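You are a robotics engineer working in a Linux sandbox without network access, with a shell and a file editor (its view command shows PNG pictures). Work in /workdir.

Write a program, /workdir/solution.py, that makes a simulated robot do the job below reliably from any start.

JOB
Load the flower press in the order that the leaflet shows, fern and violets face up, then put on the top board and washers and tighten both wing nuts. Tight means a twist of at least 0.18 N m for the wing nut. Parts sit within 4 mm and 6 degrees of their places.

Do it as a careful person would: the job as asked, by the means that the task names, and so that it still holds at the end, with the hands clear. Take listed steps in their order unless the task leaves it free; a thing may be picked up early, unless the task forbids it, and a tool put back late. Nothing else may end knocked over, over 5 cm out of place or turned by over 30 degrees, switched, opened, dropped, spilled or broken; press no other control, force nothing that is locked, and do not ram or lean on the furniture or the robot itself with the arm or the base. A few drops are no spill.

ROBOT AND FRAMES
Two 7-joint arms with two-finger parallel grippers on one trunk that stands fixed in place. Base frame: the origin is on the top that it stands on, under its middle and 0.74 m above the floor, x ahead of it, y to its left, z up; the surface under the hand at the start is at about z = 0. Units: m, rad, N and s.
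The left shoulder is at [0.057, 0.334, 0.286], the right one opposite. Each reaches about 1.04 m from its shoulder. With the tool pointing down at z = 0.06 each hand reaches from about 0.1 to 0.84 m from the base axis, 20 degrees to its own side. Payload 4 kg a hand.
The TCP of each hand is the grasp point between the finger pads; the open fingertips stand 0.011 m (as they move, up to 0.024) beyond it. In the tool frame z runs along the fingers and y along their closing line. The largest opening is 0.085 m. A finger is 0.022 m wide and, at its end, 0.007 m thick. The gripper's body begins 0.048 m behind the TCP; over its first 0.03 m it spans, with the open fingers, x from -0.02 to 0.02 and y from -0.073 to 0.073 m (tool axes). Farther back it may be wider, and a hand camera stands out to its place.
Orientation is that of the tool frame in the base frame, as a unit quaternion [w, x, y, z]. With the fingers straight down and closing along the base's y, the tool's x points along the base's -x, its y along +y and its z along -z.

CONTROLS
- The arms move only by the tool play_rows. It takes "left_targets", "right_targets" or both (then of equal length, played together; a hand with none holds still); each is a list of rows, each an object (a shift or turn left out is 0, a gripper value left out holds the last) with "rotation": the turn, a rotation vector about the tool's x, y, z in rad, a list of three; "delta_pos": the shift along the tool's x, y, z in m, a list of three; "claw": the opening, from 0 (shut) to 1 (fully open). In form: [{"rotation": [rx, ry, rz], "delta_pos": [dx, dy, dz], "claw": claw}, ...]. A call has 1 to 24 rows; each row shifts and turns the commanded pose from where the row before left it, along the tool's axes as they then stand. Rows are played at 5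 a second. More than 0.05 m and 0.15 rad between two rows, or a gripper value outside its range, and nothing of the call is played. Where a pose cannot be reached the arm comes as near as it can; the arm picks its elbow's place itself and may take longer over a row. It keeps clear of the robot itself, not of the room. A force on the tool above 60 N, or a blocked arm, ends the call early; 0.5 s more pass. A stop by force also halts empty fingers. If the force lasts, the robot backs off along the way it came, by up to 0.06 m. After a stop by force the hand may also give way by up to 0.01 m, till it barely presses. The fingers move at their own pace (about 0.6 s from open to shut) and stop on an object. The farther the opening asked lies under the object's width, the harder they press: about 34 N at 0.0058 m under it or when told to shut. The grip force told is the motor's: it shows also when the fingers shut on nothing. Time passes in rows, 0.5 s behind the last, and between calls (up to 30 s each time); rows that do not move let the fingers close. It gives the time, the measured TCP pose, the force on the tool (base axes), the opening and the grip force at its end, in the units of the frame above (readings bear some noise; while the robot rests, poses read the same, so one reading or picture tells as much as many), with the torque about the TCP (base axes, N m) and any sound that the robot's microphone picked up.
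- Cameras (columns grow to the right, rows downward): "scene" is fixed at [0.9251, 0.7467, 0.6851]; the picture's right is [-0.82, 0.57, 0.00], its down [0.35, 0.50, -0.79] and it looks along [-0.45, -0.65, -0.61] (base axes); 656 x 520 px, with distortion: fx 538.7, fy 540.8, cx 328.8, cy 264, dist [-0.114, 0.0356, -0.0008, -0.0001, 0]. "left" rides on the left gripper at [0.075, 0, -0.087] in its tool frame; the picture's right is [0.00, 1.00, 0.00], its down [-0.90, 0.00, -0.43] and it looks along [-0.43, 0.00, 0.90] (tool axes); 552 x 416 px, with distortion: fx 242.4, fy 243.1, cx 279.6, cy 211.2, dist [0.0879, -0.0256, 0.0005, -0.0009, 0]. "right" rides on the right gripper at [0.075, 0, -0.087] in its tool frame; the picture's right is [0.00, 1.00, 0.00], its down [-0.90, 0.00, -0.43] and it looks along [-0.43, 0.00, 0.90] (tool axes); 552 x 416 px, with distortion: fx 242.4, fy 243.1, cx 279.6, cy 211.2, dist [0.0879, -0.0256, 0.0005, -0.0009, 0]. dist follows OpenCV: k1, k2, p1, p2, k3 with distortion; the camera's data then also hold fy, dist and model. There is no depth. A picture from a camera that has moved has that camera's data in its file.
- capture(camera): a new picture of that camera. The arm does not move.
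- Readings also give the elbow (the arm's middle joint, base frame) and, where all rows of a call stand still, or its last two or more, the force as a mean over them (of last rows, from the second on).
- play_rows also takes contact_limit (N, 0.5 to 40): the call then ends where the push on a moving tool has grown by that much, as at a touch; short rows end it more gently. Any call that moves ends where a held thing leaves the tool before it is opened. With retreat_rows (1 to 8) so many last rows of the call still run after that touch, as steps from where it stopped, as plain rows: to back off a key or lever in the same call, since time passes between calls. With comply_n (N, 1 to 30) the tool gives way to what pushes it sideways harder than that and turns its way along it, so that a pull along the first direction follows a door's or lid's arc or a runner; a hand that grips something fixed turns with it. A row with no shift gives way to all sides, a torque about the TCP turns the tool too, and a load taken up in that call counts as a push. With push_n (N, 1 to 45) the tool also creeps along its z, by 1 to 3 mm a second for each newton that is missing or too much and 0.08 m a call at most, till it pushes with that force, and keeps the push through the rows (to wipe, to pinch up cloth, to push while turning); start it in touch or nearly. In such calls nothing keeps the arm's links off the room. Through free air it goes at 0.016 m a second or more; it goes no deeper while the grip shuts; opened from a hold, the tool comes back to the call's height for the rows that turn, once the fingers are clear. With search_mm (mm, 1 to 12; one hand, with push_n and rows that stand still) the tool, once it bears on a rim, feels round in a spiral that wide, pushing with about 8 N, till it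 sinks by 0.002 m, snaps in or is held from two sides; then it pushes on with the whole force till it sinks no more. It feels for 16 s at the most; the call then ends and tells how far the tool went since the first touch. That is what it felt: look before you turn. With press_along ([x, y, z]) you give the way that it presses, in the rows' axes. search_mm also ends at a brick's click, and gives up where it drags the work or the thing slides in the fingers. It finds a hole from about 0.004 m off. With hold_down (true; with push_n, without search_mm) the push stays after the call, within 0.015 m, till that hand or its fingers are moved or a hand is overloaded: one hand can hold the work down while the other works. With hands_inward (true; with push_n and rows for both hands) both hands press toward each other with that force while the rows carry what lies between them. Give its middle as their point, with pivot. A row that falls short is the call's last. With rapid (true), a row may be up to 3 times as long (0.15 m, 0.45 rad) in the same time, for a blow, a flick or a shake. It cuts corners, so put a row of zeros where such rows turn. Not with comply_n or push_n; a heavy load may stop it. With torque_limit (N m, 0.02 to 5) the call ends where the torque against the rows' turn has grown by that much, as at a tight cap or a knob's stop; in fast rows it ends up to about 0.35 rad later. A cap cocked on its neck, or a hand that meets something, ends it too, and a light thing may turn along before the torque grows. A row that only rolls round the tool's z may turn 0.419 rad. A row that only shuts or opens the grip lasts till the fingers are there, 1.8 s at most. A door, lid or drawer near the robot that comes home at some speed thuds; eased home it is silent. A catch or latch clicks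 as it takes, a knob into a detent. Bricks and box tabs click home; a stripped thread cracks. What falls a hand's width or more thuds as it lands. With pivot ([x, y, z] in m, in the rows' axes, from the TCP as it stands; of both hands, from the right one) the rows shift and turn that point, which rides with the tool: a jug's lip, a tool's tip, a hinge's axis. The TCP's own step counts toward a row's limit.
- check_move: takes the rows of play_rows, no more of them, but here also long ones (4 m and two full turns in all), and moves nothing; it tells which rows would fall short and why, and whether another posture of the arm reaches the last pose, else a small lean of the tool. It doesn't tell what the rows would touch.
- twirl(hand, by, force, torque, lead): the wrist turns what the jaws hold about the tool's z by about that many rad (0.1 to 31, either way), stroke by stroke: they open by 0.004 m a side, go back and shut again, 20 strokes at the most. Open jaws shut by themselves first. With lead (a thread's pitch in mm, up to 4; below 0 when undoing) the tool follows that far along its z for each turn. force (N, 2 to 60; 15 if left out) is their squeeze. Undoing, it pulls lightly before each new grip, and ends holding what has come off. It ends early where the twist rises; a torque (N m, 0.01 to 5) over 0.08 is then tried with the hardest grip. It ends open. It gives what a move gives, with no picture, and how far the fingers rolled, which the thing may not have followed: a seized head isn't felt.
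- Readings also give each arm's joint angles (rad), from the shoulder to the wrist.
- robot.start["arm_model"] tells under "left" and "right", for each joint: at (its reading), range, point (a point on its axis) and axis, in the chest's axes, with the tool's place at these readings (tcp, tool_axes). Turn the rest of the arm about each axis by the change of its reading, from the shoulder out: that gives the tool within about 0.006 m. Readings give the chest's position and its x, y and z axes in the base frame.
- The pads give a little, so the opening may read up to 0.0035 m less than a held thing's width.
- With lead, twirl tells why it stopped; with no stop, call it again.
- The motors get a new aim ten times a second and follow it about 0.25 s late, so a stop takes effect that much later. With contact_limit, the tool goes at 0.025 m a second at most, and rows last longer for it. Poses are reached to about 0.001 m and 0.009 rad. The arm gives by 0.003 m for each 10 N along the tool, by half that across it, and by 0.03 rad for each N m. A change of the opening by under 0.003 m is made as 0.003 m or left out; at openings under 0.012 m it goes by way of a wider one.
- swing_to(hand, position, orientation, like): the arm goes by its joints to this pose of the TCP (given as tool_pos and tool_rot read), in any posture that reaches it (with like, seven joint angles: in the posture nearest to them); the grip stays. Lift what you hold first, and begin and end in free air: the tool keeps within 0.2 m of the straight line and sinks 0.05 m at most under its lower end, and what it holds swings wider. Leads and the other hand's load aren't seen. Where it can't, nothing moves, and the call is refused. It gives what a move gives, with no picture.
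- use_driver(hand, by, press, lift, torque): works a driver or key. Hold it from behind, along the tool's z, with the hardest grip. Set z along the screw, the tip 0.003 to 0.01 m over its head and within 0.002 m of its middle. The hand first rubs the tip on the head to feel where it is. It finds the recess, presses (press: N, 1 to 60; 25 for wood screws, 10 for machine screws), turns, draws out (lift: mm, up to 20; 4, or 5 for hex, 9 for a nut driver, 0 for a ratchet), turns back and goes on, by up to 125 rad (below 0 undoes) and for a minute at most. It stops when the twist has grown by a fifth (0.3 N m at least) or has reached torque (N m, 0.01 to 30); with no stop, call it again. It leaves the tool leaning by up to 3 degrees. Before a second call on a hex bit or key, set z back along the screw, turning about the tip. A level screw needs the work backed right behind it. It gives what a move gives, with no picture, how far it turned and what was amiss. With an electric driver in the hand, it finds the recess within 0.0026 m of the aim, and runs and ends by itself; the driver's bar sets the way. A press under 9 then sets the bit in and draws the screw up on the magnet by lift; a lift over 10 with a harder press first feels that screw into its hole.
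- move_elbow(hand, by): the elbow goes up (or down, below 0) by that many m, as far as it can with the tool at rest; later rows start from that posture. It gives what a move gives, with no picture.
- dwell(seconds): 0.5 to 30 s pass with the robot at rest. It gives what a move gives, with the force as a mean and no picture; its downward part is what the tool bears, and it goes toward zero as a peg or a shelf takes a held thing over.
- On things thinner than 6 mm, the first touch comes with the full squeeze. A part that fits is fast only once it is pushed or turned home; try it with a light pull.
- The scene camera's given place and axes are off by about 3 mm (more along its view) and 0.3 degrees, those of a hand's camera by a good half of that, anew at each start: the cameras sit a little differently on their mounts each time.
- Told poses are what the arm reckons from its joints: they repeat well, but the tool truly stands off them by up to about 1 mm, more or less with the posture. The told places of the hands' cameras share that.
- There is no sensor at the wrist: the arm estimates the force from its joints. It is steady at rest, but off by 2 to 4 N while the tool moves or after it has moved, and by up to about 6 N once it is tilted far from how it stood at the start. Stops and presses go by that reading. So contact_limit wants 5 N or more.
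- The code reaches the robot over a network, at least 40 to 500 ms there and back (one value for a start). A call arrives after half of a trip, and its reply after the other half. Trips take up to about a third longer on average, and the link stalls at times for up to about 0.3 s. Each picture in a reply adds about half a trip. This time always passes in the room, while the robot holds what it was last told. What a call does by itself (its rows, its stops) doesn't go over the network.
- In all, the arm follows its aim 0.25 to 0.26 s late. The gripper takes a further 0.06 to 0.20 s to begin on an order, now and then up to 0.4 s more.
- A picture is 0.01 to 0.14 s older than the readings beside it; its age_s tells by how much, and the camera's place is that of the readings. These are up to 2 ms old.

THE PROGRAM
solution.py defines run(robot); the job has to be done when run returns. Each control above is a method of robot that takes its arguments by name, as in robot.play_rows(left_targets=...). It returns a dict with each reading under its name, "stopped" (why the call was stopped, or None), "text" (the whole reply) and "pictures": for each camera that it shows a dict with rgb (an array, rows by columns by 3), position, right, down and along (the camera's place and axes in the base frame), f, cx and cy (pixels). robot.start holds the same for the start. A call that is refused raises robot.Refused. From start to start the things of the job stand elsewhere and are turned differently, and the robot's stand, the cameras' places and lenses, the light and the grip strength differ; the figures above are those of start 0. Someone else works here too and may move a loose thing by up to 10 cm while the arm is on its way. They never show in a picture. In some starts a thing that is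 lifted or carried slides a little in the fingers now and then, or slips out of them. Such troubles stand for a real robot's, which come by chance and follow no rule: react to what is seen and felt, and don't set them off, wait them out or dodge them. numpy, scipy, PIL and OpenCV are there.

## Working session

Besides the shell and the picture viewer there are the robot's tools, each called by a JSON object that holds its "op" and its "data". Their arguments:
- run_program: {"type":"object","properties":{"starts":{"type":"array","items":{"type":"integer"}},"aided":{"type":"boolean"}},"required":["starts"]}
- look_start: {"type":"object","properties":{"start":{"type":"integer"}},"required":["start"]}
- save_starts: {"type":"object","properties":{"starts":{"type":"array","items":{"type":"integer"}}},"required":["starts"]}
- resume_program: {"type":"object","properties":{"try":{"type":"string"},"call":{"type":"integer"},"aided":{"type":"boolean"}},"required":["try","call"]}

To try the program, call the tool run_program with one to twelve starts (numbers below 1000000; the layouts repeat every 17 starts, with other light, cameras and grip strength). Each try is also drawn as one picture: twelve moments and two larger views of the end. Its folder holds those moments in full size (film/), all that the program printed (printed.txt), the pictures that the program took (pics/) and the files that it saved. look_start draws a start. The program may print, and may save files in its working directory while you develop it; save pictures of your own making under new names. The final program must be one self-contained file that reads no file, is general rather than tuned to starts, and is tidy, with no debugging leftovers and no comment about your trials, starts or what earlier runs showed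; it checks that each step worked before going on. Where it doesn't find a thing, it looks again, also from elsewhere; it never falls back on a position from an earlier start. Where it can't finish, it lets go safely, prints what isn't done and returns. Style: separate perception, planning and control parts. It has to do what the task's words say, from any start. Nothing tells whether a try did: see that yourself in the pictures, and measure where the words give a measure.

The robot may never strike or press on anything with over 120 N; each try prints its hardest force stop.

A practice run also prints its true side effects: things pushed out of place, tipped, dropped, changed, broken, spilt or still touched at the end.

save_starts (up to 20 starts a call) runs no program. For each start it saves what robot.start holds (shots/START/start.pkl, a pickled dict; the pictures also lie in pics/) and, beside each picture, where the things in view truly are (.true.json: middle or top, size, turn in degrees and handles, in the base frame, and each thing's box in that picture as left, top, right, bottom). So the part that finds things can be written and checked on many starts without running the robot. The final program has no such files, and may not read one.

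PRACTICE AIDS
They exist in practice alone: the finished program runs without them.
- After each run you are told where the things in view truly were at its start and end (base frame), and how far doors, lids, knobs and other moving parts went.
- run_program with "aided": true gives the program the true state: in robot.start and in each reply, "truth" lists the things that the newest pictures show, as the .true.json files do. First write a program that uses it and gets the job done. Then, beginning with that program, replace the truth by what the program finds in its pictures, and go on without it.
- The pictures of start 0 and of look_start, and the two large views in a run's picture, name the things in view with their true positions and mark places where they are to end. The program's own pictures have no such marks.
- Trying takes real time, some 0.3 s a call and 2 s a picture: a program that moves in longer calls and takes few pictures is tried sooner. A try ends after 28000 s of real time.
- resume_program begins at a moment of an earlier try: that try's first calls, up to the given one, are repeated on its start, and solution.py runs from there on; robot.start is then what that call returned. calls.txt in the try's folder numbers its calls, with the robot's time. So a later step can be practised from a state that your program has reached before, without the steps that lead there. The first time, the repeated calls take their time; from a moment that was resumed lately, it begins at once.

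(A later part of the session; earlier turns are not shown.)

```bash
cd /workdir && cat src/20_planning.py src/30_control.py
```

```text
# ======================================================================================
# Planning: what the arms can reach, what they would touch, and the way between two poses
# ======================================================================================

UPPER_ARM, FOREARM, HAND_LENGTH = 0.421, 0.3145, 0.3095
REACH_RANGE = (0.262, 0.712)        # shoulder to wrist
WRIST_BEND_RANGE = (0.30, 1.95)
ROLL_OVERRUN = 0.35                 # the elbow's swing adds this much to the last joint's range
ROW_SHIFT, ROW_TURN, ROW_ROLL = 0.045, 0.14, 0.30
TRAVEL_HEIGHT = 0.115
HIGH_TRAVEL = 0.36


def shoulder(side):
    return np.array([0.058, 0.333 * side, 0.286])


def hand_spheres(gap):
    """Spheres (x, y, z, radius) round the hand in tool axes; the first four are the fingers."""
    tip = fingertip_depth(gap)
    spheres = [(0, s * (gap / 2 + 0.003), tip - back, 0.012) for s in (1, -1) for back in (0.010, 0.030)]
    for s in (1, -1):
        spheres += [(0, s * (gap / 2 + 0.012), -0.035, 0.021), (0, s * (0.036 + 0.2 * gap), -0.062, 0.022),
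                    (-0.039, s * 0.012, -0.096, 0.021), (0.060, s * 0.027, -0.153, 0.024)]
    spheres += [(0.080, 0, -0.099, 0.021), (0, 0, -0.100, 0.041), (0, 0, -0.135, 0.041)]
    spheres += [(0, 0, -back, 0.047) for back in (0.18, 0.22, 0.265, HAND_LENGTH)]
    return np.array(spheres)


def reference_posture(side, poses):
    """Elbow, wrist, reach, wrist bend and hand roll for these poses, with the elbow straight up."""
    axes = tool_axes(poses)
    along = axes[:, :, 2]
    wrist = poses[:, :3] - HAND_LENGTH * along
    reach = np.linalg.norm(wrist - shoulder(side), axis=1)
    out = unit(wrist - shoulder(side))
    span = np.clip(reach, 0.11, UPPER_ARM + FOREARM - 1e-4)
    ahead = (UPPER_ARM ** 2 - FOREARM ** 2 + span ** 2) / (2 * span)
    above = np.sqrt(np.maximum(UPPER_ARM ** 2 - ahead ** 2, 0))
    elbow = shoulder(side) + out * ahead[:, None] + unit(UP - out * out[:, 2:]) * above[:, None]
    forearm = unit(wrist - elbow)
    bend = np.arccos(np.clip(np.sum(forearm * along, axis=1), -1, 1))
    hinge = unit(np.cross(forearm, along))
    roll = side * np.arctan2(-np.sum(np.cross(hinge, axes[:, :, 1]) * along, axis=1),
                             np.sum(hinge * axes[:, :, 1], axis=1))
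    return elbow, wrist, reach, bend, roll


def capsule_distance(points, a, b, radius):
    share = np.clip((points - a) @ (b - a) / max((b - a) @ (b - a), 1e-12), 0, 1)
    return np.linalg.norm(points - a - share[..., None] * (b - a), axis=-1) - radius


def box_distance(points, body, half_size):
    excess = np.abs(body.to_local(points)) - half_size
    return np.linalg.norm(np.maximum(excess, 0), axis=-1) + np.minimum(excess.max(axis=-1), 0)


def leaflet_distance(points, leaflet):
    """Distance to the wedge that the leaning leaflet and its foot take up."""
    on_sheet = leaflet.to_local(points)
    back = -(points - leaflet.position) @ unit(leaflet.axes[:, 2] * [1, 1, 0])
    across = np.abs(on_sheet[..., 0]) - LEAFLET_WIDTH / 2
    profile = np.maximum.reduce([on_sheet[..., 2], on_sheet[..., 1] - LEAFLET_LENGTH, -back, back - 0.195,
                                 points[..., 2] - LEAFLET_LENGTH * np.cos(LEAFLET_LEAN)])
    return np.hypot(np.maximum(across, 0), np.maximum(profile, 0)) + np.minimum(np.maximum(across, profile), 0)


@dataclass
class Layout:
    """What is known of the table, as far as the hands have to keep clear of it."""
    press: Body = None
    leaflet: Body = None
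    racks: list = field(default_factory=list)
    layers: list = field(default_factory=list)      # those that still lie about
    stack: list = field(default_factory=list)       # the kinds of those on the press
    pegs: list = field(default_factory=list)        # the tops of the washers' pegs
    floor: float = 0.0                              # the hands stay above this height

    @property
    def stack_top(self):
        return BASE_SIZE[2] + sum(LAYER_SIZE[kind][2] - SETTLING for kind in self.stack)

    @property
    def top_of_press(self):
        if not self.stack:
            return self.press
        return Body.level(*self.press.position[:2], self.stack_top, self.press.yaw, self.stack[-1])

    def seat(self, kind, underside, end=None, turned=0.0):
        """The pose of a layer over both studs, or of a brass part over the one at that end."""
        if kind in LAYER_SIZE:
            return Body.level(*self.press.position[:2], underside + LAYER_SIZE[kind][2], self.press.yaw + turned, kind)
        return Body.level(*studs_of(self.press)[end][:2], underside, self.press.yaw + turned, kind)

    def nut_spaces(self):
        """The corners of the space that a wing nut takes up on each stud, however it is turned."""
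        space = np.vstack([ring(WASHER_RADIUS, self.stack_top - STUD_TOP), ring(NUT_SPAN / 2, NUT_HEIGHT - FREE_RUN)])
        return [stud + space for stud in studs_of(self.press)]

    def settled(self, part, eye):
        """A brass part as seen from eye, put level if it nearly is, and moved along the ray onto what bears it."""
        part = Body(part.position, turn_z(part.yaw) if part.tilt < 0.15 else part.axes, part.kind, part.score)
        corners = corners_of(part)
        gaps = [(corners[:, 2] - self.ground_height(corners)).min()]
        gaps += [part.position[2] - PEG_COLLAR] * (part.kind == "washer")
        gap, ray = min(gaps, key=abs), middle_of(part) - eye
        part.position = part.position - ray * gap / ray[2] * (abs(gap) < 0.0035)
        return part

    def ground_height(self, points, but=None):
        """The height of what lies under these points, but for one layer."""
        boxes = [(rack, RACK_SIZE) for rack in self.racks] + [(self.press, BASE_SIZE)]
        boxes += [(rack.moved([RAILS_MIDDLE + side * RAIL_SPACING / 2, 0, RAIL_TOP - RACK_SIZE[2]], np.zeros(3)),
                   (RAIL_WIDTH, RACK_SIZE[1])) for rack in self.racks for side in (1, -1)]
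        boxes += [(layer, LAYER_SIZE[layer.kind]) for layer in self.layers if layer is not but]
        boxes += [(self.top_of_press, BOX_SIZE[self.top_of_press.kind])]
        boxes += [(Body(top, np.eye(3)), (0.011, 0.011)) for top in [*self.pegs, *studs_of(self.press)]]
        height = np.zeros(points.shape[:-1])
        for box, size in boxes:
            over = (np.abs(box.to_local(points)[..., :2]) < np.array(size[:2]) / 2 + 0.0008).all(axis=-1)
            height = np.maximum(height, over * box.position[2])
        return height


@dataclass
class Planner:
    """Plans for one arm, with the other arm standing still."""
    side: int
    layout: Layout
    other_arm: list = field(default_factory=list)   # capsules (end, end, radius)
    gap: float = MAX_GAP
    load: float = 0.0                               # half the length of a carried layer

    def clearance(self, poses, at_work=False):
        """For each pose, the room that is left beyond the safety margins; negative is too near.

        At work, the fingers are meant to be among the things on the table and are not checked.
        """
        poses = np.atleast_2d(poses)
        spheres = hand_spheres(self.gap)
        if self.load:
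            spheres = np.vstack([[(x, 0, 0.012, 0.032) for x in np.linspace(-1, 1, 4) * (self.load - 0.018)],
                                 spheres])
        fingers = 8 if self.load else 4
        hand = poses[:, None, :3] + np.einsum("nij,kj->nki", tool_axes(poses), spheres[:, :3])
        elbow, wrist = reference_posture(self.side, poses)[:2]
        root = shoulder(self.side)
        links = [wrist + share * (elbow - wrist) for share in (0.2, 0.4, 0.6, 0.8, 1.0)]
        links += [elbow + share * (root - elbow) for share in (0.25, 0.5)]
        points = np.concatenate([hand, np.stack(links, axis=1)], axis=1)
        radii = np.concatenate([spheres[:, 3], np.full(len(links), 0.047)])

        room = np.full(points.shape[:2], np.inf)
        fixed = [(np.array([-0.01, 0, 0.0]), np.array([-0.01, 0, 0.06]), 0.058),
                 (np.array([-0.01, 0, 0.0]), np.array([-0.10, 0, 0.9]), 0.03)]
        for a, b, radius in fixed + self.other_arm:
            room = np.minimum(room, capsule_distance(points, a, b, radius) - 0.012)
        own = np.minimum(capsule_distance(hand, root * [1, 1, 0], root, 0.048),
                         [capsule_distance(h, root, e, 0.047) for h, e in zip(hand, elbow)])
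        room[:, :len(spheres)] = np.minimum(room[:, :len(spheres)], own - 0.012)
        if self.layout.leaflet is not None:
            room = np.minimum(room, leaflet_distance(points, self.layout.leaflet) - 0.014)
        low = self.low_things(points) - 0.004
        low[:, :fingers if at_work else fingers - 4] = np.inf
        return (np.minimum(room, low) - radii).min(axis=1)

    def low_things(self, points):
        layout = self.layout
        distance = points[..., 2] - layout.floor
        for rack in layout.racks:
            distance = np.minimum(distance, box_distance(points, rack, [RACK_SIZE[0] / 2, RACK_SIZE[1] / 2, 0.008]))
        for layer in layout.layers:
            distance = np.minimum(distance, box_distance(points, layer, np.array(LAYER_SIZE[layer.kind]) * [0.5, 0.5, 0]))
        if layout.press is not None:
            distance = np.minimum(distance, box_distance(points, layout.press, [0.098, 0.038, 0.030]))
            for stud in studs_of(layout.press):
                distance = np.minimum(distance, capsule_distance(points, stud - 0.02 * UP, stud, 0.012))
        return distance

    def in_reach(self, poses):
        _, _, reach, bend, _ = reference_posture(self.side, np.atleast_2d(poses))
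        return ((reach > REACH_RANGE[0]) & (reach < REACH_RANGE[1])
                & (bend > WRIST_BEND_RANGE[0]) & (bend < WRIST_BEND_RANGE[1]))

    def allows(self, poses, at_work=False):
        """Whether the arm can take all these poses."""
        return bool(self.in_reach(poses).all() and self.clearance(poses, at_work).min() > 0)

    def effort(self, start, roll, goals):
        """About how many rows it takes from start, where the hand's roll is roll, through these goals.

        The roll runs from 0 to a full turn, which is the last joint's range.
        """
        rolls = reference_posture(self.side, np.array(goals))[4] % (2 * np.pi)
        legs = np.diff([start, *goals], axis=0)
        swings = np.hypot(np.diff(rolls, prepend=roll), legs[:, 4])
        cramped = max(0.0, np.abs(rolls - np.pi).max() - 2.5)
        return np.maximum(np.linalg.norm(legs[:, :3], axis=1) / ROW_SHIFT, swings / ROW_TURN).sum() + 25 * cramped

    def passable(self, waypoints, roll, slack):
        poses = path_poses(waypoints, 0.025, 0.15)
        _, _, reach, bend, rolls = reference_posture(self.side, poses)
        rolls = np.unwrap(rolls)
        rolls += 2 * np.pi * np.round((roll - rolls[0]) / (2 * np.pi))
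        limit = max(np.pi + ROLL_OVERRUN, abs(rolls[0] - np.pi) + 0.2)
        if np.abs(rolls - np.pi).max() > limit or abs(rolls[-1] - np.pi) > np.pi + ROLL_OVERRUN:
            return False
        if reach.min() < min(REACH_RANGE[0], reach[0]) - 0.005 or reach.max() > max(REACH_RANGE[1], reach[0]) + 0.005:
            return False
        if bend.min() < min(WRIST_BEND_RANGE[0], bend[0]) - 0.05 or bend.max() > WRIST_BEND_RANGE[1] + 0.05:
            return False
        return self.clearance(poses).min() > slack

    def routes(self, start, roll, goal):
        """Yields free ways from start to goal as lists of waypoints, the quickest first."""
        slack = min(0.0, self.clearance(np.array([start, goal])).min() - 0.001)
        root = shoulder(self.side)
        options = []
        for winding in (-1, 0, 1):
            end = goal.copy()
            end[3] = start[3] + wrap(goal[3] - start[3]) + 2 * np.pi * winding
            bearing = [np.arctan2(*(pose[:2] - root[:2])[::-1]) for pose in (start, end)]
            end_roll = roll + self.side * (end[3] - start[3] - wrap(bearing[1] - bearing[0]))
            if abs(end_roll - np.pi) > np.pi + 1.6:
                continue
            cramped = 25 * max(0.0, abs(end_roll - np.pi) - 2.5)
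            ways = [[]]
            for height in (TRAVEL_HEIGHT, 0.2, HIGH_TRAVEL):
                ways.append([raised(pose, max(0.0, height - pose[2])) for pose in (start, end)])
            level = max(start[2], end[2], TRAVEL_HEIGHT)
            for x, y, z in itertools.product((0.3, 0.42, 0.55), (-0.36, -0.18, 0.0, 0.18, 0.36), (level, HIGH_TRAVEL)):
                if np.hypot(x - root[0], y - root[1]) < 0.66:
                    early, late = np.array([x, y, z, start[3], 0, 0]), np.array([x, y, z, end[3], 0, 0])
                    ways += [[(early + late) / 2], [early], [late], [early, late]]
                    ways.append([raised(start, z - start[2]), (early + late) / 2, raised(end, z - end[2])])
            options += [(path_rows([start, *way, end]) + cramped + 2 * len(way), [start, *way, end]) for way in ways]
        for _, waypoints in sorted(options, key=lambda option: option[0]):
            if self.passable(waypoints, roll, slack):
                yield waypoints[1:]


def studs_of(press):
    """The tops of both studs; the press's own point is the middle of its base's top."""
    return press.to_world([[s * STUD_OFFSET, 0, STUD_TOP - BASE_SIZE[2]] for s in (-1, 1)])


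def leg_rows(a, b, shift=ROW_SHIFT, swing=ROW_TURN):
    tilting = np.abs(b[4:] - a[4:]).sum()
    return max(np.linalg.norm(b[:3] - a[:3]) / shift, np.hypot(b[3] - a[3], tilting) / swing)


def path_rows(waypoints):
    return sum(leg_rows(a, b) for a, b in zip(waypoints, waypoints[1:]))


def path_poses(waypoints, shift=ROW_SHIFT, swing=ROW_TURN):
    """The waypoints with evenly spaced poses between them."""
    poses = [waypoints[0][None]]
    for a, b in zip(waypoints, waypoints[1:]):
        steps = int(np.ceil(leg_rows(a, b, shift, swing) - 1e-6))
        poses.append(np.linspace(a, b, steps + 1)[1:])
    return np.vstack(poses)


def viewpoint(target, distance, yaw, pitch):
    """The tool pose at which the hand's camera looks at target from that distance."""
    pose = np.array([0, 0, 0, yaw, pitch, 0.0])
    return shifted(pose, target - tool_axes(pose) @ (CAMERA_OFFSET + distance * CAMERA_AXIS))


# ======================================================================================
# Control: the arms
# ======================================================================================

MAX_ROWS = 24
TOUCH_FORCE = 7.0
PARK_BEARING, PARK_DISTANCE = 0.8, 0.38


class NoWay(Trouble):
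    """The arm cannot get to a pose; it has not moved."""


def rows_along(poses):
    """Rows for play_rows that lead through these poses."""
    axes = tool_axes(poses)
    return [{"delta_pos": (axes[i].T @ (poses[i + 1, :3] - poses[i, :3])).tolist(),
             "rotation": Rotation.from_matrix(axes[i].T @ axes[i + 1]).as_rotvec().tolist()}
            for i in range(len(poses) - 1)]


class Arm:
    """One arm with its camera. Rows are relative to the commanded pose, so that pose is tracked here."""

    def __init__(self, robot, name, readings, layout):
        self.robot, self.name, self.readings, self.layout = robot, name, readings, layout
        self.side = SIDES[name]
        self.offset = np.zeros(3)       # from the tool's readings to where its camera's told place puts it
        self.command = np.zeros(6)
        self.command = self.pose
        self.mount = np.zeros(6)        # how the camera sits off its told place
        self.held = None                # what the fingers hold, in tool axes
        self.parked = False
        self.other = None

    def reading(self, name):
        return self.readings[f"{self.name}_{name}"]

    @property
    def pose(self):
        w, x, y, z = self.reading("tool_rot")
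        axes = Rotation.from_quat([x, y, z, w]).as_matrix()
        return tool_pose(self.reading("tool_pos") + self.offset, axes, self.command[3])

    @property
    def frame(self):
        return tool_frame(self.pose)

    @property
    def gap(self):
        return self.reading("finger_gap")

    @property
    def roll(self):
        return np.pi - self.reading("joint angles")[6]

    def capsules(self):
        """The arm as it stands, for the other arm to keep clear of."""
        frame, root, spheres = self.frame, shoulder(self.side), hand_spheres(self.gap)[:-4]
        elbow, wrist = np.array(self.reading("elbow")), frame.to_world([0, 0, -HAND_LENGTH])
        links = [(root * [1, 1, 0], root, 0.048), (root, elbow, 0.047), (elbow, wrist, 0.047),
                 (wrist, frame.to_world([0, 0, -0.17]), 0.047)]
        return links + [(at, at, radius) for at, radius in zip(frame.to_world(spheres[:, :3]), spheres[:, 3])]

    def planner(self, gap=None, alone=False):
        """A planner for this arm; alone, it assumes that the other arm gets out of the way."""
        others = self.other.capsules()
        load = LAYER_SIZE[self.held.kind][0] / 2 if self.held and self.held.kind in LAYER_SIZE else 0.0
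        return Planner(self.side, self.layout, others[:1] if alone else others, gap or self.gap, load)

    def look(self):
        view = View(self.robot.capture(camera=self.name)["pictures"][self.name])
        view.tool = TOOL_IN_CAMERA.carried_by(view.camera)
        correction = 0.5 * (view.tool.position - self.pose[:3])
        self.offset, self.command = self.offset + correction, shifted(self.command, correction)
        view.camera = view.camera.moved(self.mount[:3], self.mount[3:])
        return view.behind(*(view.tool.to_world(part) for part in finger_parts(self.gap)))

    def call(self, control, **arguments):
        try:
            reply = getattr(self.robot, control)(**arguments)
        except self.robot.Refused as refusal:
            raise NoWay(f"the {self.name} arm refused {control}: {refusal}") from refusal
        self.readings.update(reply)
        if self.held and "left the tool" in (reply["stopped"] or ""):
            kind, self.held, self.command = self.held.kind, None, self.pose
            raise Trouble(f"the {kind} slipped out of the {self.name} hand")
        return reply

    def play(self, rows, **options):
        return self.call("play_rows", **{f"{self.name}_targets": rows}, **options)

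    def move(self, waypoints, gap=None, step=ROW_SHIFT, **options):
        """Moves along straight legs. Returns why the move was stopped, or None."""
        self.parked = False
        poses = path_poses([self.command, *waypoints], step)
        if len(poses) == 1:
            poses = np.array([self.command, waypoints[-1]])
        rows = rows_along(poses)
        if gap is not None:
            rows[0]["claw"] = gap / MAX_GAP
        for first in range(0, len(rows), MAX_ROWS):
            stopped = self.play(rows[first:first + MAX_ROWS], **options)["stopped"]
            self.command = poses[min(first + MAX_ROWS, len(rows))].copy()
            error = self.pose - self.command
            if stopped or np.linalg.norm(error[:3]) > 0.012 or np.abs(error[3:]).max() > 0.06:
                self.command = self.pose
                return stopped or "it fell short"
        self.command += error * np.repeat([0.9 if np.linalg.norm(error[:3]) > 0.0015 else 0.3, 0.3], 3)
        return None

    def near(self, pose):
        """The same pose with its yaw on the hand's present turn."""
        return np.array([*pose[:3], self.command[3] + wrap(pose[3] - self.command[3]), *pose[4:]])

    def go(self, *poses, gap=None, **options):
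        """Goes straight through these nearby poses."""
        stopped = self.move([self.near(pose) for pose in poses], gap, **options)
        if stopped:
            raise Trouble(f"the {self.name} arm was stopped: {stopped}")

    def rise(self, height, gap=None):
        self.go(raised(self.command, height), gap=gap)

    def settle(self, pose):
        """Goes to a nearby pose as exactly as the arm can."""
        for _ in range(3):
            self.go(pose)
            error = self.pose - self.near(pose)
            if np.linalg.norm(error[:2]) < 0.0005 and abs(error[3]) < 0.006:
                break

    def lower(self, pose, step=0.005):
        """Goes down to a nearby pose, but stops at a touch. Returns how far above that pose it is."""
        self.move([self.near(pose)], step=step, contact_limit=TOUCH_FORCE)
        return self.pose[2] - pose[2]

    def feel_round(self):
        """Presses down lightly and searches in a spiral till what the hand holds sinks in."""
        self.play([{}, {}], push_n=4, search_mm=5, press_along=(-UP @ self.frame.axes).tolist())
        self.command = self.pose

    def can_follow(self, waypoints):
        """Asks the robot whether the arm would get along this way."""
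        coarseness = max(1.0, path_rows([self.command, *waypoints]) / 18)
        poses = path_poses([self.command, *waypoints], ROW_SHIFT * coarseness, ROW_TURN * coarseness)
        return len(poses) == 1 or "every row is in reach" in self.robot.check_move(
            **{f"{self.name}_targets": rows_along(poses)})["text"]

    def travel(self, goal, gap=None):
        """Goes to goal by a free way."""
        self.lift_elbow()
        planner = self.planner(max(self.gap, gap or 0.0))
        for waypoints in itertools.islice(planner.routes(self.command, self.roll, goal), 6):
            if self.can_follow(waypoints):
                stopped = self.move(waypoints, gap)
                if stopped:
                    raise Trouble(f"the {self.name} arm was stopped: {stopped}")
                return
        raise NoWay(f"the {self.name} arm finds no free way")

    def lift_elbow(self):
        """Brings a sagging elbow back up, where the planner takes it to be."""
        sag = reference_posture(self.side, self.pose[None])[0][0, 2] - self.reading("elbow")[2]
        if sag > 0.06 and self.pose[2] > 0.08:
            self.call("move_elbow", hand=self.name, by=float(sag - 0.01))
            self.command = self.pose

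    def park(self):
        """Takes the hand up and aside, out of the other hand's way and of the scene camera's view."""
        if self.parked:
            return
        bearing = self.side * PARK_BEARING
        place = (shoulder(self.side) + PARK_DISTANCE * heading(bearing)) * [1, 1, 0] + HIGH_TRAVEL * UP
        for roll in (np.clip(self.roll, 2.0, 2 * np.pi - 2.0), np.pi, self.roll):
            try:
                self.travel(np.array([*place, bearing + self.side * roll, 0, 0]))
                self.parked = True
                return
            except NoWay:
                continue
        raise NoWay(f"the {self.name} arm cannot get out of the way")

    def set_gap(self, gap):
        self.play([{"claw": gap / MAX_GAP}])

    def close_on(self, grasp):
        """Goes down to a grasp from just above it and shuts the fingers."""
        pose = grasp.pose
        self.go(raised(pose, 0.022), gap=grasp.opening)
        self.settle(raised(pose, 0.022))
        blocked = self.lower(raised(pose, 0.003 * grasp.feel)) > 0.003
        if grasp.feel and not blocked:
            retracted = (fingertip_depth(grasp.width) - fingertip_depth(self.gap)) * np.cos(pose[4])
            height = self.lower(raised(pose, -retracted - 0.004), step=0.0012) - 0.004
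            pose = raised(pose, np.clip(height, -0.002, 0.003))
            self.rise(0.008)
            self.settle(raised(pose, 0.003))
            self.go(pose)
        if not blocked:
            self.play([{"claw": 0.0}])
            self.play([{}, {}])
        if blocked or abs(self.gap - grasp.width) > 0.004:
            self.set_gap(grasp.opening)
            self.rise(0.05)
            raise Trouble("the fingers met something" if blocked else "the fingers did not shut on it squarely")

    def let_go(self, spare=0.014):
        self.held = None
        self.set_gap(min(MAX_GAP, self.gap + spare))
        self.play([{}])


@dataclass(eq=False)
class Option:
    """One way to do a step. It begins at the first of the free poses and goes on to those at the work."""
    arm: Arm
    free: list
    work: list = field(default_factory=list)
    cost: float = 0.0
    gap: float = None
    detail: object = None


def ranked(options, together=False, keep_off=()):
    """Yields the options that the arms can do, the best first."""
    @cache
    def planner(arm, gap):
        made = arm.planner(gap, alone=not together)
        made.other_arm += keep_off
        return made

    def price(option):
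        arm = option.arm
        poses = option.free + option.work
        reach = reference_posture(arm.side, poses[-1][None])[2][0]
        return (option.cost + planner(arm, option.gap).effort(arm.command, arm.roll, option.free or poses[:1])
                + 400 * max(0.0, reach - 0.66, 0.32 - reach) + 15 * (arm.parked and not arm.other.parked))

    for option in sorted(options, key=price):
        checks = planner(option.arm, option.gap)
        if all(checks.allows(np.array(poses), poses is option.work) for poses in (option.free, option.work) if poses):
            yield option


def begin(options, together=False):
    """Takes an arm to the beginning of the first of these options that it can get to, and returns that one.

    The other arm is parked first, unless the two are to work together.
    """
    for option in itertools.islice(options, 10):
        try:
            if not together:
                option.arm.other.park()
            option.arm.travel(option.free[0], option.gap)
            return option
        except NoWay:
            continue
    raise NoWay("no arm can get there")
```

```bash
cd /workdir && cat src/11_brass.py src/40_scout.py; cat dev/trace.py dev/exp2.py dev/exp3.py dev/exp4.py dev/state.py dev/build.sh dev/ed.py
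```

```text
# ======================================================================================
# Perception: the brass parts
# ======================================================================================

def ring(radius, height, count=20):
    angles = np.linspace(0, 2 * np.pi, count, endpoint=False)
    return np.column_stack([radius * np.cos(angles), radius * np.sin(angles), np.full(count, height)])


def wing(side):
    return np.array([(side * out, y * WING_THICKNESS / 2, up) for out, up in WING_OUTLINE for y in (-1, 1)])


# Convex pieces, then both mouths of the bore. A part's own point is the middle of its foot.
BRASS_SHAPES = {"wing nut": [np.vstack([ring(HUB_RADIUS, 0), ring(HUB_RADIUS, HUB_HEIGHT)]), wing(1), wing(-1),
                             ring(NUT_BORE, 0), ring(NUT_BORE, HUB_HEIGHT)],
                "washer": [np.vstack([ring(WASHER_RADIUS, 0, 32), ring(WASHER_RADIUS, WASHER_THICKNESS, 32)]),
                           ring(WASHER_BORE, 0), ring(WASHER_BORE, WASHER_THICKNESS)],
                "stud": [np.vstack([ring(STUD_RADIUS, -0.015), ring(STUD_RADIUS, -0.001), ring(0.0022, 0)]),
                         ring(1e-5, 0), ring(1e-5, 0)]}
BRASS_CORNERS = {kind: np.vstack(shape) for kind, shape in BRASS_SHAPES.items()}
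BRASS_MIDDLE = {"wing nut": 0.0085 * UP, "washer": WASHER_THICKNESS / 2 * UP, "stud": -0.007 * UP}


def middle_of(part):
    return part.to_world(BRASS_MIDDLE[part.kind])


def brass_evidence(view, distance):
    """For each pixel, from -1 to 1, whether it shows brass: yellower than what is round it, or glaring."""
    window = int(0.02 * view.focal[0] / distance) * 2 + 1
    around = tone_of(cv2.medianBlur(view.rgb.astype(np.uint8), window).astype(np.float32)) - view.cast
    tones = view.tones
    yellow = (tones[..., 1] - 0.40 - 0.5 * np.clip(around[..., 1], 0, 0.45)) / 0.2
    yellow = np.minimum(yellow, np.minimum(tones[..., 0] + 0.1, 0.9 - tones[..., 0]) / 0.1)
    glare = np.minimum((tones[..., 2] - around[..., 2] - 0.45) / 0.15, (view.rgb[..., :2].mean(axis=2) - 200) / 25)
    return np.clip(np.maximum(yellow, glare), -1, 1)


def steel_evidence(view, distance):
    """For each pixel, from -1 to 1, whether it shows steel rather than the top board's red wood."""
    window = int(0.012 * view.focal[0] / distance) * 2 + 1
    wood = tone_of(cv2.medianBlur(view.rgb.astype(np.uint8), window).astype(np.float32)) - view.cast
    grey = (0.55 * wood[..., 0] - view.tones[..., 0]) / 0.06
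    return np.clip(np.minimum(grey, np.maximum(0.0, (view.tones[..., 2] - wood[..., 2] + 0.3) / 0.5)), -1, 1)


def find_brass(view, leaflet, height=0.012):
    """Places at that height where the view shows a brass thing of about a washer's or a nut's size."""
    distance = (view.eye[2] - height) / max(-view.camera.axes[2, 2], 0.5)
    brass = cv2.morphologyEx((brass_evidence(view, distance) > 0).astype(np.uint8), cv2.MORPH_CLOSE, np.ones((3, 3)))
    count, labels, stats, centres = cv2.connectedComponentsWithStats(brass)
    plain = view.share("table", "rack", *LAYER_SIZE)
    spots = []
    for label in range(1, count):
        ray = view.ray(centres[label])
        if ray[2] > -0.2 or stats[label, cv2.CC_STAT_AREA] < 10:
            continue
        point = view.eye + ray * (height - view.eye[2]) / ray[2]
        size = view.pixel_size(point)
        area = stats[label, cv2.CC_STAT_AREA] * size ** 2
        length = 2 * cv2.minEnclosingCircle(np.argwhere(labels == label).astype(np.float32))[1] * size
        around = point + np.vstack([ring(0.028, 0), ring(0.04, 0)])
        if (30e-6 < area < 750e-6 and length < 0.055 and in_plain_sight(view, leaflet, point[None])[0]
                and (WORK_AREA[0] < point[:2]).all() and (point[:2] < WORK_AREA[1]).all()):
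            kind = "washer" if length < 0.024 else "wing nut"
            score = pixel_values(plain, view.project(around)).mean() * min(1.0, area / 120e-6)
            spots.append(Body(point - BRASS_MIDDLE[kind], np.eye(3), kind, score))
    return spots


class Patch:
    """The enlarged evidence for brass round one point of a view, to compare silhouettes with."""
    ZOOM = 2

    def __init__(self, view, point, metal=brass_evidence):
        self.view = view
        self.scale = view.pixel_size(point) / self.ZOOM
        half = int(0.030 / self.scale)
        self.corner = view.project(point) - half / self.ZOOM
        pixels = self.corner + np.stack(np.meshgrid(*[np.arange(2 * half) / self.ZOOM] * 2), axis=-1)
        evidence = metal(view, view.camera.to_local(point)[2])
        self.seen = view.inside(pixels) & (pixel_values(view.hidden, pixels) == 0)
        self.evidence = (pixel_values(evidence, pixels) * self.seen).astype(np.float32)
        labels, count = ndimage.label(ndimage.binary_closing(self.evidence > 0, iterations=3))
        nearness = np.exp(-0.5 * ((pixels - view.project(point)) ** 2).sum(axis=-1) * (self.ZOOM * self.scale / 0.008) ** 2)
        self.blob = labels == (1 + np.argmax(ndimage.sum(nearness, labels, range(1, count + 1))) if count else -1)
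        self.ray = view.ray(pixels[self.blob].mean(axis=0) if count else view.project(point))

    def silhouette(self, part):
        corners = (self.view.project(part.to_world(BRASS_CORNERS[part.kind])) - self.corner) * self.ZOOM
        *pieces, mouth, far_mouth = np.split(corners.astype(np.float32),
                                             np.cumsum([len(piece) for piece in BRASS_SHAPES[part.kind]])[:-1])
        mask = np.zeros(self.evidence.shape, np.uint8)
        for piece in pieces:
            cv2.fillConvexPoly(mask, np.int32(16 * cv2.convexHull(piece) + 0.5), 1, shift=4)
        area, opening = cv2.intersectConvexConvex(mouth, far_mouth)
        if area > 4:
            cv2.fillConvexPoly(mask, np.int32(16 * opening + 0.5), 0, shift=4)
        return mask

    def support(self, part):
        """The evidence within the part's silhouette, in square millimetres."""
        return float(np.vdot(self.evidence, self.silhouette(part))) * (1000 * self.scale) ** 2

    def evidence_at(self, points):
        return pixel_values(self.evidence, (self.view.project(points) - self.corner) * self.ZOOM)

    def overlap(self, part):
        mask = (self.silhouette(part) > 0) & self.seen
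        return (mask & (self.evidence > 0)).sum() / max((mask | self.blob & self.seen).sum(), 1)


def refine_brass(patches, guess, spread, tries=400):
    """Fits a brass part's silhouettes; spread is how far guess may be off. The score is their overlap."""
    free, middle = spread > 0, BRASS_MIDDLE[guess.kind]

    def posed(values):
        change = np.eye(6)[free].T @ values
        return guess.moved(middle + change[:3], change[3:]).moved(-middle, np.zeros(3))

    def score(values):
        part = posed(values)
        return sum(patch.support(part) for patch in patches) - 0.7 * ((values / spread[free]) ** 2).sum()

    values = np.zeros(free.sum())
    for size in (1.0, -0.4):
        steps = size * np.minimum(spread, np.repeat([0.0015, 0.15], 3))[free]
        values, _ = climb(score, values, steps, tries // 2)
    part = posed(values)
    part.score = np.mean([patch.overlap(part) for patch in patches])
    return part


def follow_brass(view, guess):
    """A held brass part in one view, which tells nothing of its distance; a turn counts only if it is plain."""
    patch = Patch(view, middle_of(guess))
    slid, turned = (refine_brass([patch], guess, np.repeat([0.003, spread], 3)) for spread in (0.0, 0.25))
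    part = turned if patch.support(turned) > patch.support(slid) + 25 else slid
    ray = unit(middle_of(guess) - view.eye)
    part.position = part.position - ray * (ray @ (middle_of(part) - middle_of(guess)))
    return part


def fit_brass(views, point):
    """Tells whether a washer or a wing nut lies near this point, and how, from two or more views."""
    patches = [Patch(view, point) for view in views]
    across = [np.eye(3) - np.outer(patch.ray, patch.ray) for patch in patches]
    level = 0.002 * np.outer(UP, UP)
    middle = np.linalg.solve(sum(across) + level, sum(a @ view.eye for a, view in zip(across, views)) + level @ point)

    def placed(kind, axes):
        return Body(middle - axes @ BRASS_MIDDLE[kind], axes, kind)

    def support(part):
        return sum(patch.support(part) for patch in patches)

    washer = refine_brass(patches, placed("washer", np.eye(3)), np.array([0.005, 0.005, 0.005, 0.05, 0.05, 0]))
    if washer.score > 0.8:
        return washer
    stances = [Rotation.from_euler("ZXZ", [azimuth, tilt, roll], degrees=True).as_matrix()
               for tilt in (0, 30, 60, 75, 90, 110, 130, 155, 180)
               for azimuth in np.arange(0, 360, 18 / max(np.sin(np.radians(tilt)), 0.05))
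               for roll in ((-40, -20, 0, 20, 40) if 50 < tilt < 140 else range(0, 180, 15))]
    guesses = []
    for guess in sorted((placed("wing nut", axes) for axes in stances), key=support, reverse=True)[:60]:
        if len(guesses) < 5 and all(guess.axes[:, 2] @ other.axes[:, 2] < np.cos(0.45) for other in guesses):
            guesses.append(guess)
    loose = np.repeat([0.005, 0.5], 3)
    nut = max((refine_brass(patches, guess, loose, 240) for guess in guesses), key=support)
    if nut.tilt < 0.3:
        nut, loose = placed("wing nut", turn_z(nut.yaw)), loose * [1, 1, 1, 0, 0, 1]
    return max(washer, refine_brass(patches, nut, loose), key=lambda part: part.score)


# ======================================================================================
# The job: looking for things
# ======================================================================================

SURVEY_SPOTS = [np.array([x, y, 0.0]) for x in (0.45, 0.2, 0.7) for y in (0.0, 0.32, -0.32)]
ALL_YAWS = np.radians(np.arange(0, 360, 15))


def apart(a, b):
    return np.linalg.norm((a.position - b.position)[:2])


class Scout:
    """Moves the cameras to find things, and keeps the layout up to date."""

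    def __init__(self, robot, arms, layout):
        self.robot, self.arms, self.layout = robot, arms, layout
        self.brass = []                 # washers and nuts that still lie about

    def view_of(self, target, distance):
        options = [Option(arm, [viewpoint(target, distance, yaw, pitch)], cost=20 * abs(pitch - 0.3))
                   for arm in self.arms for yaw in ALL_YAWS[::2] for pitch in (0.44, 0.2, -0.1)]
        return begin(ranked(options)).arm.look()

    def overviews(self, near=SURVEY_SPOTS[0]):
        """Yields pictures of the table: the scene camera's, then the hands' from one place after another."""
        for arm in self.arms:
            arm.park()
        yield View(self.robot.capture(camera="scene")["pictures"]["scene"])
        for spot in sorted(SURVEY_SPOTS, key=lambda spot: np.linalg.norm(spot - near)):
            with suppress(NoWay):
                yield self.view_of(spot, 0.40 + 0.5 * self.layout.floor)

    def survey(self):
        """Finds the leaflet, the racks, the press and the layers. Returns the layers' order."""
        layout, order = self.layout, None
        kinds = [kind for kind, count in LAYER_COUNT.items() for _ in range(count)]
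        for view in self.overviews():
            if order is None:
                leaflet = find_leaflet(view)
                if leaflet.score > 0.65:
                    layout.leaflet, layout.floor = leaflet, 0.0
                    reading, doubt = read_leaflet(view, leaflet, kinds)
                    order = reading if doubt < 3.5 else None
            self.note_boxes(view)
            if order and layout.press and len(layout.racks) == 2:
                return order
        raise Trouble("the leaflet, the press or a rack is not to be seen")

    def note_boxes(self, view):
        layout = self.layout
        for rack in find_boxes(view, layout.leaflet, "rack", RACK_SIZE[2], 2, (*LAYER_SIZE, "wood", "dark")):
            if rack.score > 0.68 and all(apart(rack, known) > 0.2 for known in layout.racks):
                layout.racks.append(fit_box([view], rack))
        if layout.press is None:
            for press in find_boxes(view, layout.leaflet, "press base", BASE_SIZE[2], 3):
                if press.score > 0.68 and not self.rack_under(press):
                    layout.press = fit_box([view], press)
                    break
        for kind, count in LAYER_COUNT.items():
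            for layer in find_boxes(view, layout.leaflet, kind, RAIL_TOP + LAYER_SIZE[kind][2], count + 2):
                known = [other for other in layout.layers if other.kind == kind]
                if (layer.score > 0.5 and self.rack_under(layer) and len(known) < count
                        and all(apart(layer, other) > 0.04 for other in layout.layers)):
                    layer = fit_box([view], layer)
                    layout.layers += [layer] if layer.score > 0.4 else []
        for rack in layout.racks:
            if sum(rack.to_local(layer.position)[0] for layer in layout.layers if self.rack_under(layer) is rack) < 0:
                rack.axes = rack.axes @ turn_z(np.pi)

    def rack_under(self, thing):
        return next((rack for rack in self.layout.racks
                     if (np.abs(rack.to_local(thing.position)[:2]) < np.array(RACK_SIZE[:2]) / 2).all()), None)

    def calibrate(self, arm):
        """Learns how a hand's camera sits, by looking at the press from two opposite sides."""
        for _ in range(3):
            press = self.layout.press
            lookouts = [press_lookout(press, press.yaw + turned) for turned in (0, np.pi)] + cross_lookouts(press)[:2]
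            option = begin(ranked([Option(arm, [a, b], cost=30 * np.cos(a[3] - b[3]))
                                   for a, b in itertools.permutations(lookouts, 2)]))
            views = [arm.look()]
            arm.travel(option.free[1])
            views.append(arm.look())
            found = [recognise_box([view], self.layout.leaflet, press, LYING + [0, 0, 0.005, 0, 0, 0]) for view in views]
            if all(found) and apart(*found) < 0.012:
                guess = Body.level(*found[1].position[:2], BASE_SIZE[2], found[1].yaw, press.kind)
                arm.mount = fit_mount(views, guess)
                self.layout.press = fit_box(views, guess)
                return
            self.search_press()
        raise Trouble("the press base is not to be seen from close by")

    def search_press(self):
        layout = self.layout
        for view in self.overviews(layout.press.position):
            found = find_boxes(view, layout.leaflet, "press base", BASE_SIZE[2], 3, map(material_of, layout.stack))
            found = [press for press in found if press.score > 0.55 and apart(press, layout.press) < 0.15]
            if found:
                layout.press = Body.level(*found[0].position, layout.press.yaw + wrap(found[0].yaw - layout.press.yaw, np.pi),
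                                          "press base")
                return
        raise Trouble("the press is not to be seen")

    def measure_press(self, view):
< truncated lines 283-313 >
...e Trouble("the press is not to be seen from close by")

    def note_stacked(self, view, kind):
        """Adds a layer of this kind to the stack if the view shows it lying flat on top. Returns whether it does."""
        layout, press = self.layout, self.layout.press
        layout.stack.append(kind)
        check = has_its_colour if kind == "top board" else lies_at
        if self.measure_press(view) and check(view, layout.top_of_press):
            return True
        layout.stack.pop()
        layout.press = press
        return False

    def pinpoint_stud(self, view, end, has_washer):
        """Corrects the closed press's place by a close view of one stud, or of the washer on it."""
        layout = self.layout
        guess = stud = layout.seat("stud", STUD_TOP, end)
        if has_washer:
            guess = layout.seat("washer", layout.stack_top, end)
            patch = Patch(view.behind(corners_of(stud)), middle_of(guess))
        else:
            patch = Patch(view, middle_of(stud), steel_evidence)
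        found = refine_brass([patch], guess, np.array([0.001, 0.001, 0, 0, 0, 0]))
        if found.score > 0.4 and apart(found, guess) < 0.0025:
            layout.press.position = layout.press.position + found.position - guess.position
        return found

    def search_layer(self, kind, near):
        """Yields places where a layer of this kind may lie, other than in the stack."""
        layout, tried = self.layout, []
        for view in self.overviews(near):
            for layer in find_boxes(view, layout.leaflet, kind, RAIL_TOP, LAYER_COUNT[kind] + 2):
                on_press = apart(layer, layout.press) < 0.03 and abs(wrap(layer.yaw - layout.press.yaw, np.pi)) < 0.2
                stacked = on_press and material_of(kind) in ["wood", *layout.stack][-1:]
                if layer.score > 0.45 and not stacked and all(apart(layer, other) > 0.02 for other in tried):
                    tried.append(layer)
                    yield fit_box([view], layer)

    def note_brass(self, view):
        """Adds the brass things that this view shows away from the press. Returns the new ones."""
        fresh = [spot for spot in find_brass(view, self.layout.leaflet)
                 if spot.score > 0.4 and all(apart(spot, known) > 0.02 for known in self.brass)
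                 and min(np.linalg.norm(np.cross(stud - 0.01 * UP - view.eye, unit(spot.position - view.eye)))
                         for stud in studs_of(self.layout.press)) > 0.02
                 and box_distance(spot.position, self.layout.press, [0.06, 0.03, 0.03]) > 0]
        self.brass += fresh
        return fresh

    def survey_racks(self):
        """Measures the emptied racks from close by and notes the brass parts on and round them."""
        for index, rack in enumerate(self.layout.racks):
            with suppress(NoWay):
                view = self.view_of(rack.to_world([-0.05, 0, 0]), 0.36)
                rack = fit_box([view], rack, reach=0.02)
                if rack.score > 0.4:
                    self.layout.racks[index] = rack
                self.note_brass(view)

    def search_brass(self, kind, near):
        """Yields places where a washer or a wing nut may lie, the likeliest first."""
        def likeliest(spots):
            return sorted(spots, key=lambda spot: (spot.kind != kind) - spot.score + np.linalg.norm(spot.position - near))

        yield from likeliest([spot for spot in self.brass if spot.kind == kind])
        for view in self.overviews(near):
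            yield from likeliest(self.note_brass(view))
            yield from likeliest([spot for spot in self.brass if spot.kind == kind])


# ---- dev tracing ----
import pickle, time, traceback, functools
np.set_printoptions(precision=1, suppress=True, linewidth=220)
LOG=[]; OUT=open('trace.txt','w'); G={}
def T(*a):
    print(f"{G['rd'].get('time_s',0):6.1f}",*a,file=OUT,flush=True)
def fmt(x):
    if isinstance(x,Body): return f"<{x.kind} {x.position*1000} y{np.degrees(x.yaw):.1f} t{np.degrees(x.tilt):.1f} s{x.score:.2f}>"
    if isinstance(x,Arm): return x.name
    if isinstance(x,View): return f"V{getattr(x,'idx','')}"
    if isinstance(x,Option): return f"Opt({x.arm.name} {fmt(x.free[0])} c{x.cost:.0f})"
    if isinstance(x,Grasp): return f"Grasp({fmt(x.pose)} feel={x.feel} c{x.cost:.0f})"
    if isinstance(x,np.ndarray) and x.shape==(6,): return f"{x[:3]*1000}{np.degrees(x[3:])}"
    if isinstance(x,(float,np.floating)): return f"{x:.4f}"
    if isinstance(x,(tuple,list)): return '('+','.join(fmt(i) for i in x)+')'
    if callable(x) or hasattr(x,'__next__'): return '..'
    return str(x)
def traced(owner,name,extra=None,args=True):
    f=globals()[name] if owner is None else getattr(owner,name)
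    @functools.wraps(f)
    def g(*a,**k):
        A=' '.join(fmt(x) for x in a if not isinstance(x,(Hands,Scout,Job))) if args else ''
        try: r=f(*a,**k)
        except Trouble as e:
            T('!!',name,A,type(e).__name__,e); raise
        T(name,A,'->',fmt(r),extra(*a) if extra else ''); return r
    if owner is None: globals()[name]=g
    else: setattr(owner,name,g)
class Spy:
    def __init__(s,r): s.r=r; s.start=r.start; s.Refused=getattr(r,'Refused',Exception)
    def __getattr__(s,n):
        def f(**k):
            r=getattr(s.r,n)(**k)
            if n=='capture':
                LOG.append((k['camera'],r,{a:b for a,b in G['rd'].items() if a not in('pictures','truth','text','arm_model')}))
            elif n=='check_move':
                if 'every row' not in r['text']: T('   check:',r['text'][:200].replace('\n',' '))
            elif n!='play_rows' or 'search_mm' in k: T('   ',n,r.get('stopped'),r['text'][:r['text'].find('time_s')][:500].replace('\n',' '))
            elif r.get('stopped') and 'as much as was asked' not in r['stopped']: T('    stop',r['stopped'][:150])
            G['calls']=G.get('calls',0)+1
            if 'sound' in r['text'] or 'heard' in r['text']: T('    SOUND',[l for l in r['text'].split('\n') if 'sound' in l or 'heard' in l])
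            return r
        return f
_look=Arm.look
def look(self):
    v=_look(self); v.idx=len(LOG)-1
    LOG[-1]+=(dict(mount=self.mount.copy(),gap=self.gap,tool=(v.tool.position,v.tool.axes),held=self.held and (self.held.position,self.held.axes,self.held.kind),press=(self.layout.press.position,self.layout.press.axes) if self.layout.press else None,stack=list(self.layout.stack)),)
    return v
Arm.look=look
def TRACE():
    traced(None,'begin',lambda *a:'',False)
    traced(Arm,'settle',lambda s,p:'err '+fmt(s.pose-s.near(p)))
    traced(Arm,'lower',lambda s,p:'err '+fmt(s.pose-s.near(p))+' F'+str(s.reading('wrist_force')))
    traced(Arm,'feel_round',lambda s:fmt(s.pose)+' F'+str(s.reading('wrist_force')))
    traced(Arm,'close_on',lambda s,g:f"gap {s.gap} F {s.reading('finger_force')} J {np.array(s.reading('joint angles'))}")
    traced(Scout,'survey',lambda s:fmt([s.layout.leaflet,s.layout.press,*s.layout.racks])+str(len(s.layout.layers)))
    traced(Scout,'calibrate',lambda s,a:str(a.mount*1000))
    traced(Scout,'measure_press',lambda s,v:fmt(s.layout.press))
    traced(Scout,'search_press'); traced(Scout,'note_stacked'); traced(Scout,'pinpoint_stud',lambda s,*a:fmt(s.layout.press)); traced(Scout,'note_brass')
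    for n in ('measure_layer','measure_brass','seen_on_stud','put_aside','set_down'): traced(Hands,n)
    traced(Hands,'watch_held',lambda s,a:fmt(a.held)+f" p{np.degrees(upright_pitch(a.held)):.1f}")
    traced(Hands,'lift',lambda s,a,*_:fmt(a.held),False)
    for n in ('load_layer','put_on_stud','tighten'): traced(Job,n,lambda *a:'======')
def plain(x):
    if isinstance(x,Body): return ('B',x.position.tolist(),x.axes.tolist(),x.kind,float(x.score))
    if isinstance(x,np.ndarray): return ('A',x.tolist())
    if isinstance(x,list): return [plain(i) for i in x]
    return x
def unplain(x):
    if isinstance(x,tuple): return Body(np.array(x[1]),np.array(x[2]),x[3],x[4]) if x[0]=='B' else np.array(x[1])
    if isinstance(x,list): return [unplain(i) for i in x]
    return x
def state(job):
    return dict(layout={k:plain(v) for k,v in vars(job.layout).items()},brass=plain(job.scout.brass),
                arms=[{k:plain(getattr(a,k)) for k in ('offset','command','mount','held','parked')} for a in job.arms])
def restore(job,s):
    for k,v in s['layout'].items(): setattr(job.layout,k,unplain(v))
    job.scout.brass=unplain(s['brass'])
    for a,d in zip(job.arms,s['arms']):
        for k,v in d.items(): setattr(a,k,unplain(v))
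STATES={}
_persist=Job.persist
def persist(self,step,*a):
    STATES[G.get('calls',0)]=state(self); T('@call',G.get('calls',0),step.__name__,*a); return _persist(self,step,*a)
Job.persist=persist
_init=Job.__init__
def init(self,robot):
    _init(self,robot); G['rd']=self.arms[0].readings; G['job']=self
Job.__init__=init
_run=run
def run(robot):
    G['rd']={}; TRACE(); t0=time.process_time()
    try: (G.get('main') or _run)(Spy(robot))
    except Exception: traceback.print_exc(file=OUT); print(traceback.format_exc()[-200:])
    finally:
        print('robot time',G['rd'].get('time_s'),'cpu',round(time.process_time()-t0),'pics',len(LOG)); OUT.flush()
        pickle.dump(LOG,open('log.pkl','wb')); pickle.dump(STATES,open('states.pkl','wb'))

def turn_tight(self,worker):
    h=worker.other
    def rep(tag): T(tag,'z',worker.pose[2],'yaw',round(worker.pose[3],3),'gap',worker.gap,'Tq',worker.reading('wrist_torque'),'hold F',h.reading('wrist_force'),h.reading('wrist_torque'))
    rep('start')
    for k in range(4):
        r=worker.call('twirl',hand=worker.name,by=31,force=15,torque=0.25,lead=1.0); worker.command=worker.pose; rep('twirl')
        T([k for k in r if not k.startswith(('left','right','chest'))], r['text'].replace('\n',' | ')[:700])
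        worker.look()
        if r['stopped'] or 'twist' in r['text'].replace('no twist',''): break
Hands.turn_tight=turn_tight

_free=free_spots
def main_right(robot):
    global free_spots
    free_spots=lambda layout,others,across=None,height=0.0:[s for s in [(rack.to_world([-0.09,y,0]),rack.yaw) for rack in layout.racks for y in (-0.125,-0.06,0,0.06,0.125)] if all(np.linalg.norm(s[0]-p)>0.055 for p in others)]
    job=Job(robot); job.prepare(); job.scout.survey_racks(); hands=job.hands
    for spot in [b for b in job.scout.brass if b.kind=='wing nut' and b.score>0.8]:
        try:
            for k in range(4):
                arm=hands.take_brass(spot,'wing nut'); p=upright_pitch(arm.held)
                print('took',np.round(spot.position*1000),'pitch',round(np.degrees(p)))
                hands.put_aside(arm); spot=job.scout.brass[-1]
                if abs(p)<0.4: break
        except Trouble as e:
            print('T',e); job.recover()
def main_resume(robot):
    job=Job(robot); restore(job,STATE)
    offs=iter([(2,1.5),(-2,-1),(1.5,-1.5),(-2,0.5)]+[(0,0)]*20)
    pin=Scout.pinpoint_stud
    def p2(s,*a):
        r=pin(s,*a); s.layout.press.position=s.layout.press.position+np.array([*next(offs),0])/1000; return r
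    Scout.pinpoint_stud=p2
    job.prepare=lambda:[]
    job.do()
G['main']=lambda robot:(main_resume if robot.start['time_s']>1 else main_right)(robot)

def main_gym(robot):
    global nut_grasps
    job=Job(robot); job.prepare(); job.scout.survey_racks(); hands=job.hands
    play=Arm.play
    def play2(s,rows,**k):
        if rows==[{"claw":0.0}]: v=s.look(); T('  before',fmt(v),fmt(s.pose),s.gap,s.reading('wrist_force'))
        r=play(s,rows,**k)
        if rows==[{"claw":0.0}]: T('  shut',fmt(s.pose),s.gap,s.reading('finger_force'),s.reading('wrist_force'))
        if rows==[{},{}]:
            v=s.look(); T('  after',fmt(v),fmt(s.pose),s.gap,s.reading('finger_force'),s.reading('wrist_force'),[(t['centre'],t['yaw'],t['tilt']) for t in LOG[-1][1]['truth'] if t['name']=='wing nut' and np.linalg.norm(s.pose[:3]-t['centre'])<0.1])
        return r
    Arm.play=play2
    lying=[np.array(t['centre']) for t in robot.start['truth'] if t['name']=='wing nut' and t['tilt']>30]
    at=min(lying,key=lambda p:p[1])
    job.scout.brass[:]=[Body(at-BRASS_MIDDLE['wing nut'],np.eye(3),'wing nut')]
    ng=nut_grasps
    for want in (-30,-10,-20,0,-40,-30,-10,-20):
        def only(nut,layout):
            gs=ng(nut,layout); best=min(abs(np.degrees(g.pose[4])-want) for g in gs)
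            return [g for g in gs if abs(np.degrees(g.pose[4])-want)<best+4]
        nut_grasps=only; T('### want',want)
        try:
            arm=hands.take_brass(job.scout.brass[-1],'wing nut'); hands.watch_held(arm)
            print('ok',want,arm.gap,end='; ')
            hands.set_down(arm,G['gp'])
        except Trouble as e:
            print('T',want,str(e)[:25],end='; '); job.recover()
        t=[np.array(t['centre']) for t in LOG[-1][1]['truth'] if t['name']=='wing nut']; at=min(t,key=lambda p:np.linalg.norm(p-at)) if t and min(np.linalg.norm(p-at) for p in t)<0.12 else at
        job.scout.brass[:]=[Body(at*[1,1,0]+[0,0,0.003],np.eye(3),'wing nut')]
_co=Arm.close_on
def co(s,g):
    G['gp']=g.pose; return _co(s,g)
Arm.close_on=co
G['main']=main_gym

STATE={'layout': {'press': ('B', [0.4184557564100547, -0.007628211549093979, 0.02], [[-0.3783603518781839, -0.9256583841388879, 0.0], [0.9256583841388879, -0.3783603518781839, 0.0], [0.0, 0.0, 1.0]], 'press base', 0.0), 'leaflet': ('B', [0.6021437379511705, 0.21959555139352424, 0.0], [[0.8318657077508428, -0.27748848817031546, 0.48062416002646186], [0.554976976340631, 0.4159328538754213, -0.7204168354493515], [0.0, 0.8660254037844387, 0.4999999999999999]], 'leaflet', 0.4103985373006176), 'racks': [('B', [0.647, 0.195, 0.006], [[-0.6691306063588583, 0.7431448254773941, 0.0], [-0.7431448254773941, -0.6691306063588583, 0.0], [0.0, 0.0, 1.0]], 'rack', 0.0), ('B', [0.251, -0.188, 0.006], [[0.7313537016191705, -0.6819983600624985, 0.0], [0.6819983600624985, 0.7313537016191705, 0.0], [0.0, 0.0, 1.0]], 'rack', 0.0)], 'layers': [], 'stack': ['vent card', 'fern blotter', 'cover blotter', 'vent card', 'violet blotter', 'cover blotter', 'vent card', 'top board'], 'pegs': [], 'floor': 0.0}, 'brass': [], 'arms': [{'mount': ('A',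 [-0.0007773842225710494, -0.0005583800539214191, 0.0009288491181097309, 0.00010107765398367832, -0.00031171402529516894, -0.0001497723594197986]), 'parked': False}, {'mount': ('A', [0.0, 0.0, 0.0, 0.0, 0.0, 0.0]), 'parked': True}]}
#!/bin/bash
# usage: dev/build.sh extra files... (appended after the src parts)
cd /workdir; cat src/*.py "$@" > solution.py; python3 -m py_compile solution.py && wc -l solution.py
def sub(path,old,new,count=1):
    s=open(path).read(); assert s.count(old)>=1,(path,old[:60]); open(path,'w').write(s.replace(old,new,count))
def between(path,a,b,new):
    s=open(path).read(); i=s.index(a); j=s.index(b,i+1) if b else len(s); open(path,'w').write(s[:i]+new+s[j:])
C,P,B,PL,GR,CT,SC,SK,JB=('/workdir/src/'+n+'.py' for n in '00_common 10_perception 11_brass 20_planning 21_grasps 30_control 40_scout 41_skills 42_job'.split())
TR='/workdir/dev/trace.py'
```

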